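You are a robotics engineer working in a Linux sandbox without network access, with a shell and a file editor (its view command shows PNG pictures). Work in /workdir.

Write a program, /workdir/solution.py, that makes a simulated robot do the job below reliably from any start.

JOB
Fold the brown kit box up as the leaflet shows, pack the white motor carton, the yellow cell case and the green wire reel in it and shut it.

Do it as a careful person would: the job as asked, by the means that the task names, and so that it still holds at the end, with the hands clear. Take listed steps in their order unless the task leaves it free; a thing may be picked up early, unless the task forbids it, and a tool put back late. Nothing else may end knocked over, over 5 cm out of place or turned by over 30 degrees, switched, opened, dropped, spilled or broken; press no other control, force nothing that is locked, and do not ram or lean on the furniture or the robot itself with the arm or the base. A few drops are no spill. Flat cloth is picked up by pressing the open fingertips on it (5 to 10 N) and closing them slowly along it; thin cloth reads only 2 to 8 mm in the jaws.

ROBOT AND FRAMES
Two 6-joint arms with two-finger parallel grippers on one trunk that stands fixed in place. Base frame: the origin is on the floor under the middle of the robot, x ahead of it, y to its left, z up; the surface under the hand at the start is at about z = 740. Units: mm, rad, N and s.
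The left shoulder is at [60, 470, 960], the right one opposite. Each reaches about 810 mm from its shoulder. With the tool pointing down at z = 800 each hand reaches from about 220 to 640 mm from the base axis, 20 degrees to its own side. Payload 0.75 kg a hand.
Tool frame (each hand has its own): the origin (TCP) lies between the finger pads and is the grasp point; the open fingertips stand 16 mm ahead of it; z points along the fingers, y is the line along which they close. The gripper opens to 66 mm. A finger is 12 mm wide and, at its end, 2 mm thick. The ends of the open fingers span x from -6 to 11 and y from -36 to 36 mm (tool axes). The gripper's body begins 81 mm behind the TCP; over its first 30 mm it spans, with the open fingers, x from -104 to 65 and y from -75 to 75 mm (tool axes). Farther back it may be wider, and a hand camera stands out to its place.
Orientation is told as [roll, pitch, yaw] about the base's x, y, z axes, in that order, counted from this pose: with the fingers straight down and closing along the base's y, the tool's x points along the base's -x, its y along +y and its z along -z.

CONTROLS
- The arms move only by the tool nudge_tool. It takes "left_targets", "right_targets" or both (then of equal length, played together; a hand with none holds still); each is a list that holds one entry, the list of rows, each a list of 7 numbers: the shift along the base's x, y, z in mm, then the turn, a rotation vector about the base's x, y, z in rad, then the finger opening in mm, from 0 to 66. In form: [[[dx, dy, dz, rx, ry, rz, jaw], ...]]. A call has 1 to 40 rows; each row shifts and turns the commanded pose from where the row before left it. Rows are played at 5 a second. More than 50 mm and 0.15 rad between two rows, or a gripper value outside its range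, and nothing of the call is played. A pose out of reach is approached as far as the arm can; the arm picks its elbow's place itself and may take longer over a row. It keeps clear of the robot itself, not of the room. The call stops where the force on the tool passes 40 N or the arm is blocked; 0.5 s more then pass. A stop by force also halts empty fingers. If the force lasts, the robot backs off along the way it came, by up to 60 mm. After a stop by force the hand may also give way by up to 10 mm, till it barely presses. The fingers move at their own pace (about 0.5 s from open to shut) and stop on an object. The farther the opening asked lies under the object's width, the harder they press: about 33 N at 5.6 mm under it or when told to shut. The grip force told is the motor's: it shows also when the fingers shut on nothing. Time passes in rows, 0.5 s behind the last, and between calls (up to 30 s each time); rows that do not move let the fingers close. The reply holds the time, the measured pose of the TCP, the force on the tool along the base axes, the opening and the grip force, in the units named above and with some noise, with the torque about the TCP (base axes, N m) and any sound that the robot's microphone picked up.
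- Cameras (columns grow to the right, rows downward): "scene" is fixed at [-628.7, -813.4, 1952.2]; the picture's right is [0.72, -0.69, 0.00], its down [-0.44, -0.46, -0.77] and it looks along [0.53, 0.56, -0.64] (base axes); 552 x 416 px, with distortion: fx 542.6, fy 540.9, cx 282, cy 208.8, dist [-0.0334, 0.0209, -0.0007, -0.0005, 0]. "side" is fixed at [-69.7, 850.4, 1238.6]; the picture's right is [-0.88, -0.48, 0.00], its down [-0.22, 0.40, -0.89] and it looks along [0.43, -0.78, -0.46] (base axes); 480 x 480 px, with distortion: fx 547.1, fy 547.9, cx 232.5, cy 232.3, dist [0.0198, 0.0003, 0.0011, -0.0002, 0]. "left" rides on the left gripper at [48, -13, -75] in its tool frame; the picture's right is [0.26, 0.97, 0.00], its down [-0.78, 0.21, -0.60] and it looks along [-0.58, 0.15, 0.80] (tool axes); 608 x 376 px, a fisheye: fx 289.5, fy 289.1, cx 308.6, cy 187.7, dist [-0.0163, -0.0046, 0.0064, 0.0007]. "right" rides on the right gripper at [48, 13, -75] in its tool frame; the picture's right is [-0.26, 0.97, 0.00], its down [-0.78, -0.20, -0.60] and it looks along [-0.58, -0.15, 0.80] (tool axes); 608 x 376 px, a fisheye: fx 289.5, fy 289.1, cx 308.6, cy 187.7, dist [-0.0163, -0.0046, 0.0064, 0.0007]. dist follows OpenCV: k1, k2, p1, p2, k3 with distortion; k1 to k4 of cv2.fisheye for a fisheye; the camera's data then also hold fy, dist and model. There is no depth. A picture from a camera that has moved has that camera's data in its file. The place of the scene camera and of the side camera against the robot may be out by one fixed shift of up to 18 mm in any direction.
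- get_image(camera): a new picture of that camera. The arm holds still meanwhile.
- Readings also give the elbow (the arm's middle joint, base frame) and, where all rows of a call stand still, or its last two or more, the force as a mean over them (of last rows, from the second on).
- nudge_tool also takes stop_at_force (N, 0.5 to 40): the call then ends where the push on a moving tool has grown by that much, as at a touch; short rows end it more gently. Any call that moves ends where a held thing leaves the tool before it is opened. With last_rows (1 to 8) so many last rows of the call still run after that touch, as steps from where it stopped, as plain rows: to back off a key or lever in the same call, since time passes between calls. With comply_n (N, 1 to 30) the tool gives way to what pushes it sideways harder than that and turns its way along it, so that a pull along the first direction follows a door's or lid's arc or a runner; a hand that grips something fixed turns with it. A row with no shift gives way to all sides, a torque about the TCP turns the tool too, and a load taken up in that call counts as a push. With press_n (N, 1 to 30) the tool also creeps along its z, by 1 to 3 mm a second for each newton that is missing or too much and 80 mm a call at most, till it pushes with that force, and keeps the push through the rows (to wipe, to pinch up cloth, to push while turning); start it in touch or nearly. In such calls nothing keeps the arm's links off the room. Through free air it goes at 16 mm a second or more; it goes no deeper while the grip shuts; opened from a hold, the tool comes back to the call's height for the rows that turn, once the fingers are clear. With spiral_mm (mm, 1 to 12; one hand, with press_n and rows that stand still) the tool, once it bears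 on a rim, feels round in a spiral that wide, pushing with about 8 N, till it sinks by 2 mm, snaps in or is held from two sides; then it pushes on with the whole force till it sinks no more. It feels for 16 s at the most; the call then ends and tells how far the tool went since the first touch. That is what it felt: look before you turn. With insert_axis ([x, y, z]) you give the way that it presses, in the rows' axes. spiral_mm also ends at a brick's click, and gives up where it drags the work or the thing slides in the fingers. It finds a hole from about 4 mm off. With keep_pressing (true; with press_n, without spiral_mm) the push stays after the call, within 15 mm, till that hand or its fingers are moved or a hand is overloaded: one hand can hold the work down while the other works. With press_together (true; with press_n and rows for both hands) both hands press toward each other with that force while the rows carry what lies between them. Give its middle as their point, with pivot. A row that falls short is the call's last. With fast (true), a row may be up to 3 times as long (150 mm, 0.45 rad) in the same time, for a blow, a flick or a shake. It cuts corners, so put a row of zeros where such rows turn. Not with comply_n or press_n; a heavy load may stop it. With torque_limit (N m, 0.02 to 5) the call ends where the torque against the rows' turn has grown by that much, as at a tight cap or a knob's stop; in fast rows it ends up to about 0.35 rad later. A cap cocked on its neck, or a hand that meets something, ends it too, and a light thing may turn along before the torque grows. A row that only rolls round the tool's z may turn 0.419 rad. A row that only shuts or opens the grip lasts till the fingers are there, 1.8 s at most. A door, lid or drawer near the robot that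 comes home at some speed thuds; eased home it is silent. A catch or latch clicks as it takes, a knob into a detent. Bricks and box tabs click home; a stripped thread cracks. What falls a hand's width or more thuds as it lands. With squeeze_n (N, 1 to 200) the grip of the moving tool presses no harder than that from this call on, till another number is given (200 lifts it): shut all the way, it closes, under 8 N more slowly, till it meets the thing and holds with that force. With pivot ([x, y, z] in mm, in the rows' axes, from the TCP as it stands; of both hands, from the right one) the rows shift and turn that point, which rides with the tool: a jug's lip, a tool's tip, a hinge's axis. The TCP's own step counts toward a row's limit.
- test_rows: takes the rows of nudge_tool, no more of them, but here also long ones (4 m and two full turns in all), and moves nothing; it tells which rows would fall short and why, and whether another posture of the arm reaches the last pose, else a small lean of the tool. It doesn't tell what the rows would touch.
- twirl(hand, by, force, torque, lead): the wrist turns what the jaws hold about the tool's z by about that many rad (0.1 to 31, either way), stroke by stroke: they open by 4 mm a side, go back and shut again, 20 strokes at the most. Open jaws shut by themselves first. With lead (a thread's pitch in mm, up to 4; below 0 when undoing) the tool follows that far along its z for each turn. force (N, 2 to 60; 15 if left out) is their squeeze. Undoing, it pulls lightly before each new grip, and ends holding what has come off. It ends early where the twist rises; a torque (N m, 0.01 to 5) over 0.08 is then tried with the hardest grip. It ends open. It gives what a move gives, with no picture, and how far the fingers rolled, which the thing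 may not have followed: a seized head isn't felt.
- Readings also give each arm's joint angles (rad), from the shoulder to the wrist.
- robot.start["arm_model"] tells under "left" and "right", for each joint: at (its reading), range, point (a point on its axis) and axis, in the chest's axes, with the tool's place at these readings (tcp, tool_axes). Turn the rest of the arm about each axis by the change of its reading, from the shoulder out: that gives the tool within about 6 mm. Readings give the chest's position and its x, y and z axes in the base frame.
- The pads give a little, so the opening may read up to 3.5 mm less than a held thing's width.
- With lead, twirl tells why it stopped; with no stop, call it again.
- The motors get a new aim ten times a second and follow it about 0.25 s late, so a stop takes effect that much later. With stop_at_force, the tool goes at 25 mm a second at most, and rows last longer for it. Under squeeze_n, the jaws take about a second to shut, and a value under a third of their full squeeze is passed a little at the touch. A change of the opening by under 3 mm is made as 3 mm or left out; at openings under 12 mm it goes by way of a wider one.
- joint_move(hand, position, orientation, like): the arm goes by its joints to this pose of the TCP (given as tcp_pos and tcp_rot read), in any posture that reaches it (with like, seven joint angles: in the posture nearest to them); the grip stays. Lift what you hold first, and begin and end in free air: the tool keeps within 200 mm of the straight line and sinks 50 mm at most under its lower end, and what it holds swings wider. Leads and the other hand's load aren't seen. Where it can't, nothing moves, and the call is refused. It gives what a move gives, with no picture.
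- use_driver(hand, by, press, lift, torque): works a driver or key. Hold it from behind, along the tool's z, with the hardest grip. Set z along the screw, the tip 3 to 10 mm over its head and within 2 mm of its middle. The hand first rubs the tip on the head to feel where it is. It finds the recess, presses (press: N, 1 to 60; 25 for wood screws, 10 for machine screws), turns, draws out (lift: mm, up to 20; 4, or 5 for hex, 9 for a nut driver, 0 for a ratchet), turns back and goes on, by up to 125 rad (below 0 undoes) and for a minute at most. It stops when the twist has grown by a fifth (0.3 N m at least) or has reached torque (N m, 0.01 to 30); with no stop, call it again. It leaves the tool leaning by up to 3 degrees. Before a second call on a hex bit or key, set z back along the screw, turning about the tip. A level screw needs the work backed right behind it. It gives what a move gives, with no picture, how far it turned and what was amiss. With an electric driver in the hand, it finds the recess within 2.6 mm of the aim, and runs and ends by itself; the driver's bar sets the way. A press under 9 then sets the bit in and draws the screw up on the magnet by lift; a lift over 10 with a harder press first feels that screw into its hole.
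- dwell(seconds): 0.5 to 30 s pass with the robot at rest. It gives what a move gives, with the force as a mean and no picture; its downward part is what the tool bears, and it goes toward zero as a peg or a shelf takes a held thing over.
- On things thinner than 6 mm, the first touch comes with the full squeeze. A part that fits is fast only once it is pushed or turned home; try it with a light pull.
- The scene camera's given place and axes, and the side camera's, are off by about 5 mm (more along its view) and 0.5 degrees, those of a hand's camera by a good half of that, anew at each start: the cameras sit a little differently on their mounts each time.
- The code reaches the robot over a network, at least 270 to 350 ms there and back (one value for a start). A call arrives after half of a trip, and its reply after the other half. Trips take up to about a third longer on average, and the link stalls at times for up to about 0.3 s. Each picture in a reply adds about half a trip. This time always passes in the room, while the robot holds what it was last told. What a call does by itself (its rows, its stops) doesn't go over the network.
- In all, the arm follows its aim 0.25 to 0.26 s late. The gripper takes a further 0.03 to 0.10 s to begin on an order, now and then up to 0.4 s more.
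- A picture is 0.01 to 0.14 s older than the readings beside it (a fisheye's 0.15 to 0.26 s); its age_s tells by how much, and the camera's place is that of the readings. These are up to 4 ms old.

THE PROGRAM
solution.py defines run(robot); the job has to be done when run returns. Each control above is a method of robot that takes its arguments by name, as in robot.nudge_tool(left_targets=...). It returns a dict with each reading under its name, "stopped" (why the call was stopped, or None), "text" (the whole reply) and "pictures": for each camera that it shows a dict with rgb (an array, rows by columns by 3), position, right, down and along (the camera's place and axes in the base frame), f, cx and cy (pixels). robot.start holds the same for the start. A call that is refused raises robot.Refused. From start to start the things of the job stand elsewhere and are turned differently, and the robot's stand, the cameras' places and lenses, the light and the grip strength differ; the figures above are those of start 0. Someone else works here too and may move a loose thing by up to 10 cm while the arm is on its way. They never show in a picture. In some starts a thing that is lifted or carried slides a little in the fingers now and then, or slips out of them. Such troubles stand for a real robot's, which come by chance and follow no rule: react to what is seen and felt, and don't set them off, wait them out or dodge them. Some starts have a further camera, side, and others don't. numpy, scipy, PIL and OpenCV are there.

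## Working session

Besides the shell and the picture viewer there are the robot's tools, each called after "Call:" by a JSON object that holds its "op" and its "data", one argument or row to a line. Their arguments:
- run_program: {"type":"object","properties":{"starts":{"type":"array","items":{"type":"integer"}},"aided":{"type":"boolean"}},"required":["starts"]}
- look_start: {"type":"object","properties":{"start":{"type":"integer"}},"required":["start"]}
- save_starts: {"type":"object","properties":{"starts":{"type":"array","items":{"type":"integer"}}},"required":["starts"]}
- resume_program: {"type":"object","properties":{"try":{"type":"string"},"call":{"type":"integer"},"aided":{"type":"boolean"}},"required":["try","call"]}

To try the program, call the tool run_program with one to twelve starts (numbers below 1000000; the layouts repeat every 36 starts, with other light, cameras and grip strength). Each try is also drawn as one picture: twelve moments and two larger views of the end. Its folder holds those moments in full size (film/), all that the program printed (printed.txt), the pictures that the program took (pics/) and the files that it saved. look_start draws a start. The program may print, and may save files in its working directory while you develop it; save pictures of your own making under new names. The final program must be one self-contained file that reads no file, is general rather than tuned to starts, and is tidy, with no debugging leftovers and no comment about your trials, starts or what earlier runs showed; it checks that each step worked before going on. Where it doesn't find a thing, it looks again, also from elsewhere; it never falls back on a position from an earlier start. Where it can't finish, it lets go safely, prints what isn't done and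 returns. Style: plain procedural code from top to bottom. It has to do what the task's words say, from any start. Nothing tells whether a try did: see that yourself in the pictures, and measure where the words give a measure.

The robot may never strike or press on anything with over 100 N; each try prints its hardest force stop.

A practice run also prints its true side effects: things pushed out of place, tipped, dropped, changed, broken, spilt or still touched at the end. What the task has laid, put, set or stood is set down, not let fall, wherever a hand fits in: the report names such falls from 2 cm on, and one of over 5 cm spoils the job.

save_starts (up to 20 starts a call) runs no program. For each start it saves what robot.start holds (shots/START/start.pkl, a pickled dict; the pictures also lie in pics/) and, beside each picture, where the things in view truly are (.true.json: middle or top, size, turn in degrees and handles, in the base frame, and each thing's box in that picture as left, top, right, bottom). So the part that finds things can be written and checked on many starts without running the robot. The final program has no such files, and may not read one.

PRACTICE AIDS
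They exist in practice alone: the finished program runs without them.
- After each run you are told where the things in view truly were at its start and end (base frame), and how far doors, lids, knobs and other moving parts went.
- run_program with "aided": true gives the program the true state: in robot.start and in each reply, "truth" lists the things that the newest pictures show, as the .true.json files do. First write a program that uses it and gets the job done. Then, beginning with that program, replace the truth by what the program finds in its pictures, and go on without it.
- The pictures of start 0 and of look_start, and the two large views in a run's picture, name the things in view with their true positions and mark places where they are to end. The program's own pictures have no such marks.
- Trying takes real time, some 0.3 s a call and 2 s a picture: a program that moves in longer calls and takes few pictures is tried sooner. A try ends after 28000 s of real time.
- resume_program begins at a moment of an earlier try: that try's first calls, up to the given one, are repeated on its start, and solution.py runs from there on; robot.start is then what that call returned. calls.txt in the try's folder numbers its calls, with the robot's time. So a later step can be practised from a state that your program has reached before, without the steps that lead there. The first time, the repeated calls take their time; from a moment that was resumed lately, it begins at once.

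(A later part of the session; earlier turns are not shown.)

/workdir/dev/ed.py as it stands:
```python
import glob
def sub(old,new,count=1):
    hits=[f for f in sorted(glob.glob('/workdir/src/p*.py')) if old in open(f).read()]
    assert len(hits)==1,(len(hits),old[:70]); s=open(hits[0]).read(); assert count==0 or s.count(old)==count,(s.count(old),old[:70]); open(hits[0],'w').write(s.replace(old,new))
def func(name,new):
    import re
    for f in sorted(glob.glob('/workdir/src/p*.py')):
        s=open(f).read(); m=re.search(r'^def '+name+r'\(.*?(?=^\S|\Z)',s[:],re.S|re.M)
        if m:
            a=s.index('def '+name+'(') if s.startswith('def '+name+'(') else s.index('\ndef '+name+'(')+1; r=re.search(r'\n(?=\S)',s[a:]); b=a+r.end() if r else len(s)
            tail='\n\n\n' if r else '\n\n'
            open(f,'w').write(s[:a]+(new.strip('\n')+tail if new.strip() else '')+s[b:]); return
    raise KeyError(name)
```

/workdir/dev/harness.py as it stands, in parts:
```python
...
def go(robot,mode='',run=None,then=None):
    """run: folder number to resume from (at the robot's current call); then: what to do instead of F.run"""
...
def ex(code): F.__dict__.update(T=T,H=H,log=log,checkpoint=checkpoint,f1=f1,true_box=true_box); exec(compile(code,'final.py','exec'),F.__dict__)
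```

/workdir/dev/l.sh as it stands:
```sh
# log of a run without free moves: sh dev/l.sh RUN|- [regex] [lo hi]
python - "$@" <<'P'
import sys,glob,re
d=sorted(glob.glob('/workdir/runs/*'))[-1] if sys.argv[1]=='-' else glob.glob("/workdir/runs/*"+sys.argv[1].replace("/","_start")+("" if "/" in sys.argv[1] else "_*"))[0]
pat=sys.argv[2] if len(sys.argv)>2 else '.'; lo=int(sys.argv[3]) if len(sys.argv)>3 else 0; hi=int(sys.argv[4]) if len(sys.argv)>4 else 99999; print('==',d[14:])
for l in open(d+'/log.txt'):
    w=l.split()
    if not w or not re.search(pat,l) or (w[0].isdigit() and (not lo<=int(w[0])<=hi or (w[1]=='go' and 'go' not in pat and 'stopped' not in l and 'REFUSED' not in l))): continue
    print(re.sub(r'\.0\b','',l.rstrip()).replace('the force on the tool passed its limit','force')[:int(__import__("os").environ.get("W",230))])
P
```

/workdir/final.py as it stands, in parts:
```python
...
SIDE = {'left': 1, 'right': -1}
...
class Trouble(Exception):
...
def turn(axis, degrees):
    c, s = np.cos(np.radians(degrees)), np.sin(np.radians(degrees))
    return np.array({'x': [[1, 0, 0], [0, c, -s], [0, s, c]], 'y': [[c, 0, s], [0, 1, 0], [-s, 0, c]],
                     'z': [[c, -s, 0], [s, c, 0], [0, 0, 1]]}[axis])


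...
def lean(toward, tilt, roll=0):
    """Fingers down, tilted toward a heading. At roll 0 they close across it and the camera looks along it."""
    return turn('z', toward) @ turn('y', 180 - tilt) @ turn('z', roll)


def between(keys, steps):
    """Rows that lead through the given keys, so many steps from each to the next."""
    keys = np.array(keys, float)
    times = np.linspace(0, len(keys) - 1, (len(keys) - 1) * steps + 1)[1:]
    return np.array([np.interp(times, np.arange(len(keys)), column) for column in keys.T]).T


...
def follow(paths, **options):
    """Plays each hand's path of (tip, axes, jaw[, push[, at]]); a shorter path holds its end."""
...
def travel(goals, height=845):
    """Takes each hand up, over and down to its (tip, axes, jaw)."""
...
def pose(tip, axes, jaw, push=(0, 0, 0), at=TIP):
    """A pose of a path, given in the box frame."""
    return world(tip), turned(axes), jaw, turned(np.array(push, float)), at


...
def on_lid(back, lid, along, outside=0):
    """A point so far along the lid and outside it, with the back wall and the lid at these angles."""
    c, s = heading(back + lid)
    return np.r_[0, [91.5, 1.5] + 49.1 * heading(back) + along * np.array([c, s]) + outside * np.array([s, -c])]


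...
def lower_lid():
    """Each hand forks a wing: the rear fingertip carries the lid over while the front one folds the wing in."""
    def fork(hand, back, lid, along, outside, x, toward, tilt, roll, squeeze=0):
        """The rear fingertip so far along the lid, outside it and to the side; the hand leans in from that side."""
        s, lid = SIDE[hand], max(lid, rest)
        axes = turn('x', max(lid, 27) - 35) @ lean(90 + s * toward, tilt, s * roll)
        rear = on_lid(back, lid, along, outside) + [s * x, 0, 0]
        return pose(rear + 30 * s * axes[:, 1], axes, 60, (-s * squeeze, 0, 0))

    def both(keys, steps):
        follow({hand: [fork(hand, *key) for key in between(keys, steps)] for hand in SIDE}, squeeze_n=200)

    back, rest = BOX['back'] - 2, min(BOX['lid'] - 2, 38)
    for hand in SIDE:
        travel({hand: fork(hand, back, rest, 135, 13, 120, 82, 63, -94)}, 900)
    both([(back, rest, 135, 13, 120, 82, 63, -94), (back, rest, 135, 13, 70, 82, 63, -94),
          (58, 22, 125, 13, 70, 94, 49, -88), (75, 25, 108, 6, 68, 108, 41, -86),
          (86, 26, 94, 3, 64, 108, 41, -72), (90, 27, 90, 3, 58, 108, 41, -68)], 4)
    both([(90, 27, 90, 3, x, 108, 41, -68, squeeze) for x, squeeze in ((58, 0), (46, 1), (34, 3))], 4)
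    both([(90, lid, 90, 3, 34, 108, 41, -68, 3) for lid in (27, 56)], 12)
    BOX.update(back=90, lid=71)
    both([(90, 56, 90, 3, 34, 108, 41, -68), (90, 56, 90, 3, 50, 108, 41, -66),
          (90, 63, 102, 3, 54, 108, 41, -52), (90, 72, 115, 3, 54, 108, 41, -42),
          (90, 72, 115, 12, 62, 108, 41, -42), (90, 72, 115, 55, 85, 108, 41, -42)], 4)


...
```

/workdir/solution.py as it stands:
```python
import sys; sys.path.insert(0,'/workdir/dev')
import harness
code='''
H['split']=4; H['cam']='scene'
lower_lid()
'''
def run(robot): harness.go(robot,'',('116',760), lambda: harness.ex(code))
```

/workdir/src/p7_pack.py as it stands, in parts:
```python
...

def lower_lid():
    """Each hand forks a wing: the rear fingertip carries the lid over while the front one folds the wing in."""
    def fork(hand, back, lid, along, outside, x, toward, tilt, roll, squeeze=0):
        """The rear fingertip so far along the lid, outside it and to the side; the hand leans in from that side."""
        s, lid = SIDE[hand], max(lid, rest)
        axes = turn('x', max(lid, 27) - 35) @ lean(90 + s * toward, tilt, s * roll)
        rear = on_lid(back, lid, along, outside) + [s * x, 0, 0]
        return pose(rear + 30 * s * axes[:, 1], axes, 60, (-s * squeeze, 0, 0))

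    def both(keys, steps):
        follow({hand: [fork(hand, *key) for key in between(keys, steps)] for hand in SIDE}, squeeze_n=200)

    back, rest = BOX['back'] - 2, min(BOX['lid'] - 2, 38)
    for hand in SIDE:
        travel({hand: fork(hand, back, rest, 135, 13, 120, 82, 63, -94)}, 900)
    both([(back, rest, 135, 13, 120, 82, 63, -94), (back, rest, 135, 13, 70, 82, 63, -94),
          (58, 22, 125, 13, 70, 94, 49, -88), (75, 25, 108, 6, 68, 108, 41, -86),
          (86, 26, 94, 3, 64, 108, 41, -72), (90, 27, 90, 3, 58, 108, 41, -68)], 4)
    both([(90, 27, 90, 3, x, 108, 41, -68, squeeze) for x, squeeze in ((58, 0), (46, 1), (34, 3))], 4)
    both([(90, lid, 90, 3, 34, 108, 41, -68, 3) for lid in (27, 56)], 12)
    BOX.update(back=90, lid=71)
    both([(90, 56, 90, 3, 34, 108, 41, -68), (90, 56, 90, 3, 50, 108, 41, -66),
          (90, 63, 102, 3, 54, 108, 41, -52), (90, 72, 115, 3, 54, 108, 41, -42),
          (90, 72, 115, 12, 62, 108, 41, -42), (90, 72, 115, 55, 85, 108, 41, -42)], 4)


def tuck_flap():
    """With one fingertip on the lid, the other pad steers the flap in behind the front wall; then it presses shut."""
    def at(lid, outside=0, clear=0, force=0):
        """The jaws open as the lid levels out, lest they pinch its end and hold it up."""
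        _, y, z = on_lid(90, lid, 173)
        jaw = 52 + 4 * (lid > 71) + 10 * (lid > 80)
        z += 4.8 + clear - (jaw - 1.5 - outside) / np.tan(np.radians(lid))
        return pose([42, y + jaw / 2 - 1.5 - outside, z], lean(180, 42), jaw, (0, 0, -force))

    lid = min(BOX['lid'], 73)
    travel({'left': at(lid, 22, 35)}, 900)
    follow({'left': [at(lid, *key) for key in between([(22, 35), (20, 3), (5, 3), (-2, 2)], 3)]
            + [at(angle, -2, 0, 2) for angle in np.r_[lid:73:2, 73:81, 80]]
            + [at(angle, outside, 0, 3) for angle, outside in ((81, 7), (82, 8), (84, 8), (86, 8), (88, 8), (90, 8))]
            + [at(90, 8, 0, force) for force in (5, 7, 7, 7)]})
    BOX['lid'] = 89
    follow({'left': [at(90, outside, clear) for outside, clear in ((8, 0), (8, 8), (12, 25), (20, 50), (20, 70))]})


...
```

Call:
{"op": "resume_program", "data": {
  "try": "116_start6",
  "call": 760,
  "aided": true
}}

```text
start 6: the program ran to its end; ended at 1431 s after 38 calls; force stops 0; side effects: none; picture: runs/117_start6/film.png
truly, at the start (base frame, mm): brown kit box middle [385.0, 111.0, 741.0], turned 150.0 degrees; white motor carton middle [320.0, 371.0, 755.0], turned -158.0 degrees; brown kit box inside top [384.0, 110.0, 743.0], turned 150.0 degrees; yellow cell case middle [301.0, -320.0, 751.0], turned -92.0 degrees; green wire reel middle [443.0, 453.0, 754.0], turned -102.0 degrees; brown kit box back wall middle [327.0, 10.0, 741.0], turned to -0.0 degrees (shut 90.0, open 0.0); brown kit box left back ear middle [423.0, -45.0, 741.0], turned to 0.0 degrees (shut 90.0, open 0.0); brown kit box lid middle [271.0, -86.0, 741.0], turned to -0.0 degrees (shut 90.0, open 0.0); brown kit box left lid wing middle [357.0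, -139.0, 741.0], turned to 0.0 degrees (shut 90.0, open 0.0); brown kit box right back ear middle [231.0, 66.0, 741.0], turned to 0.0 degrees (shut 90.0, open 0.0); brown kit box left side middle [481.0, 55.0, 741.0], turned to 0.0 degrees (shut 90.0, open 0.0); brown kit box right lid wing middle [182.0, -38.0, 741.0], turned to 0.0 degrees (shut 90.0, open 0.0); brown kit box lid flap middle [218.0, -178.0, 741.0], turned to 0.0 degrees (shut 90.0, open 0.0); brown kit box right side middle [289.0, 167.0, 741.0], turned to 0.0 degrees (shut 90.0, open 0.0); brown kit box front wall middle [443.0, 212.0, 741.0], turned to -0.0 degrees (shut 90.0, open 0.0); brown kit box right front ear middle [348.0, 268.0, 741.0], turned to -0.0 degrees (shut 90.0, open 0.0)
truly, at the end (base frame, mm): brown kit box middle [537.0, 12.0, 741.0], turned 90.0 degrees; white motor carton middle [552.0, 46.0, 758.0], turned -1.0 degrees; brown kit box inside top [535.0, 12.0, 743.0], turned 90.0 degrees; yellow cell case middle [552.0, -21.0, 754.0], turned 0.0 degrees; green wire reel middle [479.0, 12.0, 757.0], turned -101.0 degrees; brown kit box right lid wing middle [507.0, 94.0, 842.0], turned to 89.2 degrees (shut 90.0, open 0.0); brown kit box left lid wing middle [508.0, -70.0, 842.0], turned to 89.6 degrees (shut 90.0, open 0.0); brown kit box lid middle [491.0, 12.0, 853.0], turned to 57.8 degrees (shut 90.0, open 0.0); brown kit box right back ear middle [448.0, 70.0, 765.0], turned to 89.0 degrees (shut 90.0, open 0.0); brown kit box left back ear middle [449.0, -47.0, 765.0], turned to 89.1 degrees (shut 90.0, open 0.0); brown kit box right side middle [536.0, 98.0, 766.0], turned to 91.4 degrees (shut 90.0, open 0.0); brown kit box left side middle [538.0, -74.0, 766.0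], turned to 91.6 degrees (shut 90.0, open 0.0); brown kit box lid flap middle [562.0, 12.0, 900.0], turned to 98.9 degrees (shut 90.0, open 0.0); brown kit box back wall middle [439.0, 12.0, 765.0], turned to 74.8 degrees (shut 90.0, open 0.0); brown kit box wall top middle [626.0, 13.0, 791.0], turned to 83.5 degrees (shut 90.0, open 0.0); brown kit box inner wall middle [622.0, 13.0, 767.0], turned to 95.6 degrees (shut 90.0, open 0.0)
truly, parts that move: brown kit box back wall turns from 90 (shut) to 0 (open) degrees: -0 at the start, -0 to 74.8 on the way, 74.8 at the end; brown kit box left back ear turns from 90 (shut) to 0 (open) degrees: 0 at the start, 0 to 105.7 on the way, 89.1 at the end; brown kit box lid turns from 90 (shut) to 0 (open) degrees: -0 at the start, -0 to 59.2 on the way, 57.8 at the end; brown kit box left lid wing turns from 90 (shut) to 0 (open) degrees: 0 at the start, 0 to 91.8 on the way, 89.6 at the end; brown kit box right back ear turns from 90 (shut) to 0 (open) degrees: 0 at the start, 0 to 89.9 on the way, 89 at the end; brown kit box left side turns from 90 (shut) to 0 (open) degrees: 0 at the start, 0 to 91.6 on the way, 91.6 at the end; brown kit box right lid wing turns from 90 (shut) to 0 (open) degrees: 0 at the start, 0 to 108.4 on the way, 89.2 at the end; brown kit box lid flap turns from 90 (shut) to 0 (open) degrees: 0 at the start, 0 to 98.9 on the way, 98.9 at the end
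```

```bash
cd /workdir; W=350 sh dev/l.sh - "." 0 9999 | tail -n +3| sed -E 's/ front=.* back=/ back=/; s/side\+=.*wing\+/wing+/; s/side-=.*wing-/wing-/; s/ [rd]\[[^]]*\]//g; s/ g[0-9.]+//g' | paste - - | head -50; ls runs/117*/pics/*scene.png | tr '\n' ' ' | sed 's#runs/117_start6/pics/##g'
```

```text
766 lower_lid:1328 l [83.3 148.9 146.3] F[3 4 3] | r [-84.8 150.9 145.6] F[-5 5 2]	      row 4 [455.6 10.6 90.3] back=49 lid=43 flap=99 wing+=76 wing-=76
768 lower_lid:1328 l [89.4 119.1 146.8] F[0 -1 -5] | r [-90.2 119.7 147.9] F[-2 0 -4]	      row 8 [455.8 10.6 90.3] back=53 lid=44 flap=99 wing+=76 wing-=76
770 lower_lid:1328 l [90 73.2 131.7] F[4 5 2] | r [-90.8 74.7 130.6] F[-6 6 2]	      row 12 [455.5 10.8 90.3] back=65 lid=51 flap=99 wing+=76 wing-=76
772 lower_lid:1328 l [86.3 43.7 113.6] F[4 6 2] | r [-87.2 45.5 111.4] F[-3 8 2]	      row 16 [471.1 10.8 90.7] back=69 lid=54 flap=99 wing+=76 wing-=76
774 lower_lid:1328 l [81 34.5 106.7] F[5 7 2] | r [-81.6 36.3 104.9] F[-3 7 1]	      row 20 [482.2 11.1 90.7] back=69 lid=54 flap=99 wing+=76 wing-=75
777 lower_lid:1331 l [67.9 35.9 106] F[5 5 3] | r [-69 37.8 104.9] F[-7 7 2]	      row 4 [482.2 11.2 90.8] back=69 lid=54 flap=99 wing+=75 wing-=75
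779 lower_lid:1331 l [59.1 34.2 105.6] F[12 7 5] | r [-61 34.6 104.6] F[-14 8 5]	      row 8 [485.4 10.9 90.8] back=68 lid=54 flap=99 wing+=90 wing-=88
782 lower_lid:1332 l [57.3 32.7 106.7] F[8 4 2] | r [-58.8 34.5 105.1] F[-10 7 3]	      row 4 [485.6 12.2 90.8] back=68 lid=54 flap=99 wing+=99 wing-=89
784 lower_lid:1332 l [56.6 25.9 102.9] F[11 8 6] | r [-58.3 28.2 100.8] F[-13 9 6]	      row 8 [491 12.1 90.7] back=67 lid=59 flap=99 wing+=104 wing-=91
786 lower_lid:1332 l [56.7 15.4 102.4] F[17 11 14] | r [-57.3 18.3 100.1] F[-19 14 14]	      row 12 [500.6 12.4 90.8] back=68 lid=59 flap=99 wing+=108 wing-=92
789 lower_lid:1334 l [70.6 22.2 88.4] F[-6 -6 -2] | r [-72.6 22.7 88.5] F[7 -8 -2]	      row 4 [503.5 12.2 91] back=70 lid=58 flap=99 wing+=89 wing-=89
791 lower_lid:1334 l [73.5 0.5 84.5] F[3 9 4] | r [-73.7 1.6 85] F[-5 11 4]	      row 8 [520.6 12.7 90.5] back=71 lid=58 flap=99 wing+=89 wing-=89
793 lower_lid:1334 l [72.5 -23.1 80.5] F[7 11 11] | r [-72.7 -20.9 80.3] F[-9 14 10]	      row 12 [536.9 12.4 90.4] back=74 lid=58 flap=99 wing+=89 wing-=90
795 lower_lid:1334 l [83.2 -20.3 78.4] F[-6 -10 -4] | r [-82 -19.6 80.6] F[6 -13 -4]	      row 16 [537 12.4 90.4] back=75 lid=58 flap=99 wing+=89 wing-=90
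797 lower_lid:1334 l [105.7 -7 119.4] F[-4 -10 -4] | r [-105.9 -6.5 121.3] F[6 -10 -3]	      row 20 [537 12.4 90.4] back=75 lid=58 flap=99 wing+=89 wing-=90
wall 40 t 1430.7	
827_scene.png 829_scene.png 831_scene.png 833_scene.png 835_scene.png 838_scene.png 840_scene.png 843_scene.png 845_scene.png 847_scene.png 850_scene.png 852_scene.png 854_scene.png 856_scene.png 858_scene.png 
```

```bash
cd /workdir/dev; cat > /tmp/e.py <<'E'
from ed import *
sub("""    back, rest = BOX['back'] - 2, min(BOX['lid'] - 2, 38)
    for hand in SIDE:
        travel({hand: fork(hand, back, rest, 135, 13, 120, 82, 63, -94)}, 900)
    both([(back, rest, 135, 13, 120, 82, 63, -94), (back, rest, 135, 13, 70, 82, 63, -94),
          (58, 22, 125, 13, 70, 94, 49, -88), (75, 25, 108, 6, 68, 108, 41, -86),
          (86, 26, 94, 3, 64, 108, 41, -72), (90, 27, 90, 3, 58, 108, 41, -68)], 4)
""","""    back, rest = BOX['back'] - 2, min(BOX['lid'] - 2, 42)
    high = 1 if rest < 32 else 0.2      # a lid that has been shut before is pushed low, or its wings meet the ears
    for hand in SIDE:
        travel({hand: fork(hand, back, rest, 135, 13, 120, 82, 63, -94)}, 900)
    both([(back, rest, 135, 13, 120, 82, 63, -94), (back, rest, 135 * high, 13, 70, 82, 63, -94),
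          (58, 22, 125 * high, 13, 70, 94, 49, -88), (75, 25, 108 * high, 6, 68, 108, 41, -86),
          (86, 26, 94 * high, 3, 64, 108, 41, -72), (90, 27, 90 * high, 3, 64, 108, 41, -72),
          (90, 27, 90, 3, 58, 108, 41, -68)], 4)
""")
E
PYTHONPATH=. python /tmp/e.py; cd ..; sed -i "s/H\['split'\]=4/H['split']=3/" solution.py
```

```text
(no output)
```

Call:
{"op": "resume_program", "data": {
  "try": "116_start6",
  "call": 760,
  "aided": true
}}

```text
start 6: the program ran to its end; ended at 1442 s after 52 calls; force stops 0; side effects: kit box lid is still touched; picture: runs/118_start6/film.png
truly, at the start (base frame, mm): brown kit box middle [385.0, 111.0, 741.0], turned 150.0 degrees; white motor carton middle [320.0, 371.0, 755.0], turned -158.0 degrees; brown kit box inside top [384.0, 110.0, 743.0], turned 150.0 degrees; yellow cell case middle [301.0, -320.0, 751.0], turned -92.0 degrees; green wire reel middle [443.0, 453.0, 754.0], turned -102.0 degrees; brown kit box back wall middle [327.0, 10.0, 741.0], turned to -0.0 degrees (shut 90.0, open 0.0); brown kit box left back ear middle [423.0, -45.0, 741.0], turned to 0.0 degrees (shut 90.0, open 0.0); brown kit box lid middle [271.0, -86.0, 741.0], turned to -0.0 degrees (shut 90.0, open 0.0); brown kit box left lid wing middle [357.0, -139.0, 741.0], turned to 0.0 degrees (shut 90.0, open 0.0); brown kit box right back ear middle [231.0, 66.0, 741.0], turned to 0.0 degrees (shut 90.0, open 0.0); brown kit box left side middle [481.0, 55.0, 741.0], turned to 0.0 degrees (shut 90.0, open 0.0); brown kit box right lid wing middle [182.0, -38.0, 741.0], turned to 0.0 degrees (shut 90.0, open 0.0); brown kit box lid flap middle [218.0, -178.0, 741.0], turned to 0.0 degrees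 (shut 90.0, open 0.0); brown kit box right side middle [289.0, 167.0, 741.0], turned to 0.0 degrees (shut 90.0, open 0.0); brown kit box front wall middle [443.0, 212.0, 741.0], turned to -0.0 degrees (shut 90.0, open 0.0); brown kit box right front ear middle [348.0, 268.0, 741.0], turned to -0.0 degrees (shut 90.0, open 0.0)
truly, at the end (base frame, mm): brown kit box middle [534.0, 8.0, 741.0], turned 90.0 degrees; white motor carton middle [548.0, 41.0, 758.0], turned -2.0 degrees; brown kit box inside top [532.0, 8.0, 743.0], turned 90.0 degrees; yellow cell case middle [546.0, -25.0, 754.0], turned -1.0 degrees; green wire reel middle [475.0, 9.0, 757.0], turned -102.0 degrees; brown kit box left lid wing middle [475.0, -79.0, 860.0], turned to 75.8 degrees (shut 90.0, open 0.0); brown kit box right lid wing middle [476.0, 95.0, 860.0], turned to 76.5 degrees (shut 90.0, open 0.0); brown kit box lid middle [457.0, 8.0, 865.0], turned to 49.3 degrees (shut 90.0, open 0.0); brown kit box left back ear middle [444.0, -51.0, 766.0], turned to 88.4 degrees (shut 90.0, open 0.0); brown kit box right back ear middle [445.0, 67.0, 766.0], turned to 88.5 degrees (shut 90.0, open 0.0); brown kit box left side middle [533.0, -79.0, 766.0], turned to 88.9 degrees (shut 90.0, open 0.0); brown kit box right side middle [534.0, 94.0, 766.0], turned to 90.9 degrees (shut 90.0, open 0.0); brown kit box lid flap middle [510.0, 8.0, 933.0], turned to 98.8 degrees (shut 90.0, open 0.0); brown kit box back wall middle [432.0, 8.0, 764.0], turned to 65.1 degrees (shut 90.0, open 0.0); brown kit box wall top middle [622.0, 7.0, 791.0], turned to 83.6 degrees (shut 90.0, open 0.0); brown kit box inner wall middle [618.0, 7.0, 767.0], turned to 95.5 degrees (shut 90.0, open 0.0)
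truly, parts that move: brown kit box back wall turns from 90 (shut) to 0 (open) degrees: -0 at the start, -0 to 82.5 on the way, 65.1 at the end; brown kit box left back ear turns from 90 (shut) to 0 (open) degrees: 0 at the start, 0 to 89 on the way, 88.4 at the end; brown kit box lid turns from 90 (shut) to 0 (open) degrees: -0 at the start, -0 to 50.5 on the way, 49.3 at the end; brown kit box left lid wing turns from 90 (shut) to 0 (open) degrees: 0 at the start, 0 to 112.5 on the way, 75.8 at the end; brown kit box right back ear turns from 90 (shut) to 0 (open) degrees: 0 at the start, 0 to 89.3 on the way, 88.5 at the end; brown kit box left side turns from 90 (shut) to 0 (open) degrees: 0 at the start, 0 to 88.9 on the way, 88.9 at the end; brown kit box right lid wing turns from 90 (shut) to 0 (open) degrees: 0 at the start, 0 to 87.9 on the way, 76.5 at the end; brown kit box lid flap turns from 90 (shut) to 0 (open) degrees: 0 at the start, 0 to 98.9 on the way, 98.8 at the end
```

```bash
cd /workdir; cat > dev/s.sh <<'E'
W=350 sh dev/l.sh - "." 0 9999 | tail -n +3| sed -E 's/ front=.* back=/ back=/; s/side\+=.*wing\+/wing+/; s/side-=.*wing-/wing-/; s/ [rd]\[[^]]*\]//g; s/ g[0-9.]+//g; s/^[0-9]+ [a-z_]+:[0-9]+//; s/ +row/ row/' | paste - - | head -50
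E
sh dev/s.sh
```

```text
 l [95.8 141.4 66.8] F[2 4 4] | r [-97.5 144.7 65.3] F[-4 4 3]	 row 3 [455.6 10.6 90.3] back=49 lid=43 flap=99 wing+=76 wing-=76
 l [86.5 135.3 44.1] F[-3 -4 -6] | r [-86.2 135.5 45] F[3 -6 -5]	 row 6 [455.9 11.4 90.2] back=51 lid=45 flap=99 wing+=76 wing-=76
 l [89.2 122.9 50.7] F[0 0 -5] | r [-89.3 124 50.1] F[-2 1 -4]	 row 9 [455.9 11.4 90.2] back=58 lid=45 flap=99 wing+=76 wing-=76
 l [89.8 108.4 52.2] F[1 -1 -5] | r [-89.5 109.6 52.3] F[-0 1 -4]	 row 12 [455.8 11.2 90.1] back=71 lid=48 flap=99 wing+=76 wing-=76
 l [88.2 91.6 50.2] F[4 5 4] | r [-87.9 93.4 48.8] F[-3 7 3]	 row 15 [457.3 11.3 90.3] back=78 lid=50 flap=99 wing+=76 wing-=76
 l [86.7 84.2 49.1] F[4 6 4] | r [-86.4 86.1 48.2] F[-5 8 4]	 row 18 [462.3 11.2 90.5] back=79 lid=50 flap=99 wing+=76 wing-=76
 l [85.6 69.9 60.7] F[-1 1 -4] | r [-86.9 69.3 61.9] F[-1 2 -4]	 row 21 [467.7 11.2 90.6] back=79 lid=49 flap=99 wing+=75 wing-=76
 l [80.9 33.5 103.4] F[-1 1 -5] | r [-81.8 33.9 104.1] F[-0 2 -4]	 row 24 [468.8 11.2 90.1] back=79 lid=50 flap=99 wing+=75 wing-=76
 l [71.2 32.1 104.6] F[4 6 2] | r [-71.4 34.5 104.2] F[-6 7 1]	 row 3 [468.9 11.2 90.1] back=78 lid=50 flap=99 wing+=75 wing-=76
 l [63.8 31.8 104.2] F[9 6 4] | r [-63.2 34.9 103.5] F[-9 7 3]	 row 6 [469.8 9.8 90.4] back=78 lid=50 flap=99 wing+=79 wing-=84
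 l [59 32.2 103.6] F[11 7 3] | r [-58.6 34 102.8] F[-11 7 2]	 row 8 [470.8 8.7 90.5] back=78 lid=50 flap=99 wing+=86 wing-=102
 l [58 32 104.2] F[11 5 2] | r [-57.6 34.1 102.5] F[-10 6 3]	 row 3 [470.8 8.7 90.7] back=78 lid=50 flap=99 wing+=86 wing-=104
 l [57.2 30.4 104.9] F[10 7 3] | r [-57.3 32.2 103.4] F[-9 8 4]	 row 6 [471.1 8.3 90.7] back=78 lid=50 flap=99 wing+=88 wing-=107
 l [57.3 21.9 102.3] F[13 8 8] | r [-57.1 24.4 102.5] F[-15 12 9]	 row 9 [480 7.1 90] back=79 lid=50 flap=99 wing+=88 wing-=110
 l [56.9 16 101.7] F[18 11 16] | r [-56.5 17.7 102.5] F[-20 14 15]	 row 12 [486.9 7.3 89.8] back=80 lid=49 flap=99 wing+=88 wing-=112
 l [67.1 19.6 92.9] F[-4 -4 -1] | r [-66 23.3 92.6] F[7 -8 -1]	 row 3 [491.6 8.3 89] back=81 lid=48 flap=99 wing+=87 wing-=78
 l [73.2 10.2 86.3] F[3 8 4] | r [-72.7 10.8 88.2] F[-6 10 5]	 row 6 [503.1 7.8 89.4] back=81 lid=48 flap=99 wing+=86 wing-=76
 l [73.6 -5.7 83.1] F[5 10 5] | r [-73.4 -4.3 84.5] F[-6 12 5]	 row 9 [516.6 7.3 89.1] back=82 lid=48 flap=99 wing+=84 wing-=76
 l [73.3 -22.4 78.8] F[7 12 8] | r [-73.4 -20.5 79.4] F[-8 14 9]	 row 12 [533.4 7.7 89.7] back=82 lid=48 flap=99 wing+=82 wing-=76
 l [80.3 -17.8 76.5] F[-5 -10 -3] | r [-78.9 -17.7 79.7] F[7 -13 -3]	 row 15 [533.3 7.7 89.7] back=82 lid=48 flap=99 wing+=80 wing-=76
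 l [93.1 -13 98.2] F[-6 -10 -4] | r [-94 -13.2 101.7] F[7 -12 -3]	 row 18 [533.7 7.7 89.7] back=73 lid=49 flap=99 wing+=77 wing-=76
 l [105.2 -6.7 118.9] F[-5 -10 -4] | r [-105.8 -6.5 120.8] F[6 -11 -3]	 row 20 [533.6 7.6 89.7] back=65 lid=49 flap=99 wing+=76 wing-=76
wall 41 t 1441.4	
```

```bash
cd /workdir/dev; cp src_ctx18/p7_pack.py /tmp/p7_old.py; python - <<'E'
import re
old=open('/tmp/p7_old.py').read(); new=open('/workdir/src/p7_pack.py').read()
g=lambda s:s[s.index('def lower_lid'):s.index('def tuck_flap')]
open('/workdir/src/p7_pack.py','w').write(new.replace(g(new),g(old)))
E
cd ..; cat > solution.py <<'E'
import sys; sys.path.insert(0,'/workdir/dev')
import harness
code='''
H['split']=3; H['cam']='scene'
def lower_lid2():
    def fork(hand, back, lid, along, outside, x, toward, tilt, roll, squeeze=0, pitch=0):
        s = SIDE[hand]
        axes = turn('x', max(lid, 27) - 35 + pitch) @ lean(90 + s * toward, tilt, s * roll)
        rear = on_lid(back, lid, along, outside) + [s * x, 0, 0]
        return pose(rear + 30 * s * axes[:, 1], axes, 60, (-s * squeeze, 0, 0))
    def both(keys, steps):
        follow({hand: [fork(hand, *key) for key in between(keys, steps)] for hand in SIDE}, squeeze_n=200)
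    for hand in SIDE:
        travel({hand: fork(hand, 48, 30, 135, 13, 120, 82, 63, -94)}, 900)
    both([(48,30,135,13,120,82,63,-94,0,0),(48,38,120,13,70,94,49,-88,0,-10),(55,44,90,3,58,108,41,-68,0,-22)],4)
    both([(55,44,90,3,x,108,41,-68,q,-22) for x,q in ((58,0),(46,1),(34,3))],3)
    both([(55,44,90,3,34,108,41,-68,3,-22),(65,40,96,3,34,108,41,-68,3,-14),(90,38,96,3,34,108,41,-68,3,0),(90,56,92,3,34,108,41,-68,3,0)],6)
    both([(90, 56, 90, 3, 34, 108, 41, -68), (90, 56, 90, 3, 50, 108, 41, -66),
          (90, 63, 102, 3, 54, 108, 41, -52), (90, 72, 115, 3, 54, 108, 41, -42),
          (90, 72, 115, 12, 62, 108, 41, -42), (90, 72, 115, 55, 85, 108, 41, -42)], 3)
lower_lid2()
'''
def run(robot): harness.go(robot,'',('116',760), lambda: harness.ex(code))
E
```

```text
(no output)
```

Call:
{"op": "resume_program", "data": {
  "try": "116_start6",
  "call": 760,
  "aided": true
}}

```text
start 6: the program ran to its end; ended at 1430 s after 40 calls; force stops 0; side effects: none; picture: runs/119_start6/film.png
truly, at the start (base frame, mm): brown kit box middle [385.0, 111.0, 741.0], turned 150.0 degrees; white motor carton middle [320.0, 371.0, 755.0], turned -158.0 degrees; brown kit box inside top [384.0, 110.0, 743.0], turned 150.0 degrees; yellow cell case middle [301.0, -320.0, 751.0], turned -92.0 degrees; green wire reel middle [443.0, 453.0, 754.0], turned -102.0 degrees; brown kit box back wall middle [327.0, 10.0, 741.0], turned to -0.0 degrees (shut 90.0, open 0.0); brown kit box left back ear middle [423.0, -45.0, 741.0], turned to 0.0 degrees (shut 90.0, open 0.0); brown kit box lid middle [271.0, -86.0, 741.0], turned to -0.0 degrees (shut 90.0, open 0.0); brown kit box left lid wing middle [357.0, -139.0, 741.0], turned to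 0.0 degrees (shut 90.0, open 0.0); brown kit box right back ear middle [231.0, 66.0, 741.0], turned to 0.0 degrees (shut 90.0, open 0.0); brown kit box left side middle [481.0, 55.0, 741.0], turned to 0.0 degrees (shut 90.0, open 0.0); brown kit box right lid wing middle [182.0, -38.0, 741.0], turned to 0.0 degrees (shut 90.0, open 0.0); brown kit box lid flap middle [218.0, -178.0, 741.0], turned to 0.0 degrees (shut 90.0, open 0.0); brown kit box right side middle [289.0, 167.0, 741.0], turned to 0.0 degrees (shut 90.0, open 0.0); brown kit box front wall middle [443.0, 212.0, 741.0], turned to -0.0 degrees (shut 90.0, open 0.0); brown kit box right front ear middle [348.0, 268.0, 741.0], turned to -0.0 degrees (shut 90.0, open 0.0)
truly, at the end (base frame, mm): brown kit box middle [477.0, 10.0, 741.0], turned 90.0 degrees; white motor carton middle [493.0, 43.0, 758.0], turned -1.0 degrees; brown kit box inside top [476.0, 10.0, 743.0], turned 90.0 degrees; yellow cell case middle [492.0, -23.0, 754.0], turned 0.0 degrees; green wire reel middle [421.0, 11.0, 757.0], turned -101.0 degrees; brown kit box left lid wing middle [476.0, -72.0, 809.0], turned to 87.7 degrees (shut 90.0, open 0.0); brown kit box right lid wing middle [475.0, 93.0, 809.0], turned to 87.6 degrees (shut 90.0, open 0.0); brown kit box left side middle [478.0, -76.0, 766.0], turned to 89.8 degrees (shut 90.0, open 0.0); brown kit box right side middle [477.0, 97.0, 766.0], turned to 89.6 degrees (shut 90.0, open 0.0); brown kit box lid middle [464.0, 10.0, 825.0], turned to 67.4 degrees (shut 90.0, open 0.0); brown kit box lid flap middle [549.0, 11.0, 840.0], turned to 98.9 degrees (shut 90.0, open 0.0); brown kit box right back ear middle [389.0, 69.0, 766.0], turned to 89.5 degrees (shut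 90.0, open 0.0); brown kit box left back ear middle [389.0, -49.0, 766.0], turned to 89.5 degrees (shut 90.0, open 0.0); brown kit box wall top middle [566.0, 11.0, 791.0], turned to 83.6 degrees (shut 90.0, open 0.0); brown kit box back wall middle [385.0, 10.0, 766.0], turned to 89.1 degrees (shut 90.0, open 0.0); brown kit box inner wall middle [562.0, 11.0, 767.0], turned to 95.5 degrees (shut 90.0, open 0.0)
truly, parts that move: brown kit box back wall turns from 90 (shut) to 0 (open) degrees: -0 at the start, -0 to 89.1 on the way, 89.1 at the end; brown kit box left back ear turns from 90 (shut) to 0 (open) degrees: 0 at the start, 0 to 95 on the way, 89.5 at the end; brown kit box lid turns from 90 (shut) to 0 (open) degrees: -0 at the start, -0 to 67.5 on the way, 67.4 at the end; brown kit box left lid wing turns from 90 (shut) to 0 (open) degrees: 0 at the start, 0 to 100.3 on the way, 87.7 at the end; brown kit box right back ear turns from 90 (shut) to 0 (open) degrees: 0 at the start, 0 to 95.1 on the way, 89.5 at the end; brown kit box left side turns from 90 (shut) to 0 (open) degrees: 0 at the start, 0 to 89.9 on the way, 89.8 at the end; brown kit box right lid wing turns from 90 (shut) to 0 (open) degrees: 0 at the start, 0 to 98 on the way, 87.6 at the end; brown kit box lid flap turns from 90 (shut) to 0 (open) degrees: 0 at the start, 0 to 98.9 on the way, 98.9 at the end
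```

```bash
cd /workdir; sh dev/s.sh
```

```text
766 lower_lid2:13 l [101.2 147.8 137.1] F[-0 -1 -5] | r [-101.9 149.3 136.1] F[-2 -0 -6]	 row 3 [455.6 10.6 90.3] back=49 lid=43 flap=99 wing+=76 wing-=76
768 lower_lid2:13 l [85.5 120.6 126.1] F[5 3 2] | r [-86 121.5 123.8] F[-6 4 2]	 row 6 [455.7 10.6 90.3] back=49 lid=43 flap=99 wing+=76 wing-=76
770 lower_lid2:13 l [81.2 100.6 115.6] F[4 3 2] | r [-81.7 101.8 113.5] F[-6 4 3]	 row 8 [455.5 10.6 90.3] back=54 lid=47 flap=99 wing+=76 wing-=76
773 lower_lid2:14 l [67.4 101.2 115.6] F[6 2 2] | r [-68.4 102.1 113.5] F[-5 4 2]	 row 3 [455.8 10.6 90.3] back=54 lid=46 flap=99 wing+=76 wing-=76
775 lower_lid2:14 l [58.6 100.4 114] F[12 3 3] | r [-59.3 100.8 113.1] F[-10 4 2]	 row 6 [455.6 10.6 90.3] back=53 lid=49 flap=99 wing+=94 wing-=94
778 lower_lid2:15 l [58.1 93.2 116.8] F[8 5 3] | r [-58.2 93.9 115.8] F[-9 6 3]	 row 3 [455.6 10.6 90.4] back=61 lid=43 flap=99 wing+=96 wing-=95
780 lower_lid2:15 l [58.5 84.2 120.4] F[7 5 3] | r [-58.5 85.4 118.5] F[-8 6 3]	 row 6 [456.8 10.7 90.4] back=66 lid=40 flap=99 wing+=96 wing-=95
782 lower_lid2:15 l [58.3 57.8 116.7] F[8 7 1] | r [-58.6 58.9 116.2] F[-9 7 1]	 row 9 [474.5 10.3 90.2] back=70 lid=40 flap=99 wing+=96 wing-=95
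784 lower_lid2:15 l [57.8 32.1 109.1] F[9 6 2] | r [-57.5 33.4 108.4] F[-9 7 -0]	 row 12 [476.6 10.5 90.3] back=81 lid=45 flap=99 wing+=96 wing-=96
786 lower_lid2:15 l [57.8 24.7 99.1] F[9 7 2] | r [-58.2 25.4 98.5] F[-11 8 3]	 row 15 [476.7 10.5 90.3] back=78 lid=58 flap=99 wing+=96 wing-=96
788 lower_lid2:15 l [56.9 18.3 91.3] F[9 7 4] | r [-56.7 18.8 91.1] F[-11 9 4]	 row 18 [476.9 10.4 90.2] back=80 lid=60 flap=99 wing+=98 wing-=100
791 lower_lid2:16 l [73.3 20.4 85.1] F[-5 -8 -5] | r [-72 20.1 87.4] F[7 -9 -3]	 row 3 [476.8 10.5 90.2] back=81 lid=60 flap=99 wing+=87 wing-=88
793 lower_lid2:16 l [76.3 -1.9 81.2] F[4 8 2] | r [-74.7 0.3 81.8] F[-5 11 3]	 row 6 [476.8 10.5 90.2] back=85 lid=63 flap=99 wing+=88 wing-=88
795 lower_lid2:16 l [74.9 -22 70.3] F[5 10 2] | r [-74.5 -20.5 68.4] F[-7 13 3]	 row 9 [477.4 10.4 90.3] back=85 lid=67 flap=99 wing+=88 wing-=88
797 lower_lid2:16 l [82.8 -19.5 78.7] F[-6 -11 -5] | r [-83.3 -19.9 80.4] F[6 -13 -3]	 row 12 [477.4 10.4 90.3] back=85 lid=67 flap=99 wing+=88 wing-=88
799 lower_lid2:16 l [105.5 -6.5 119.7] F[-4 -9 -3] | r [-105.1 -7.4 120.6] F[6 -12 -2]	 row 15 [477.4 10.4 90.3] back=89 lid=67 flap=99 wing+=88 wing-=88
wall 28 t 1429.1	
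```

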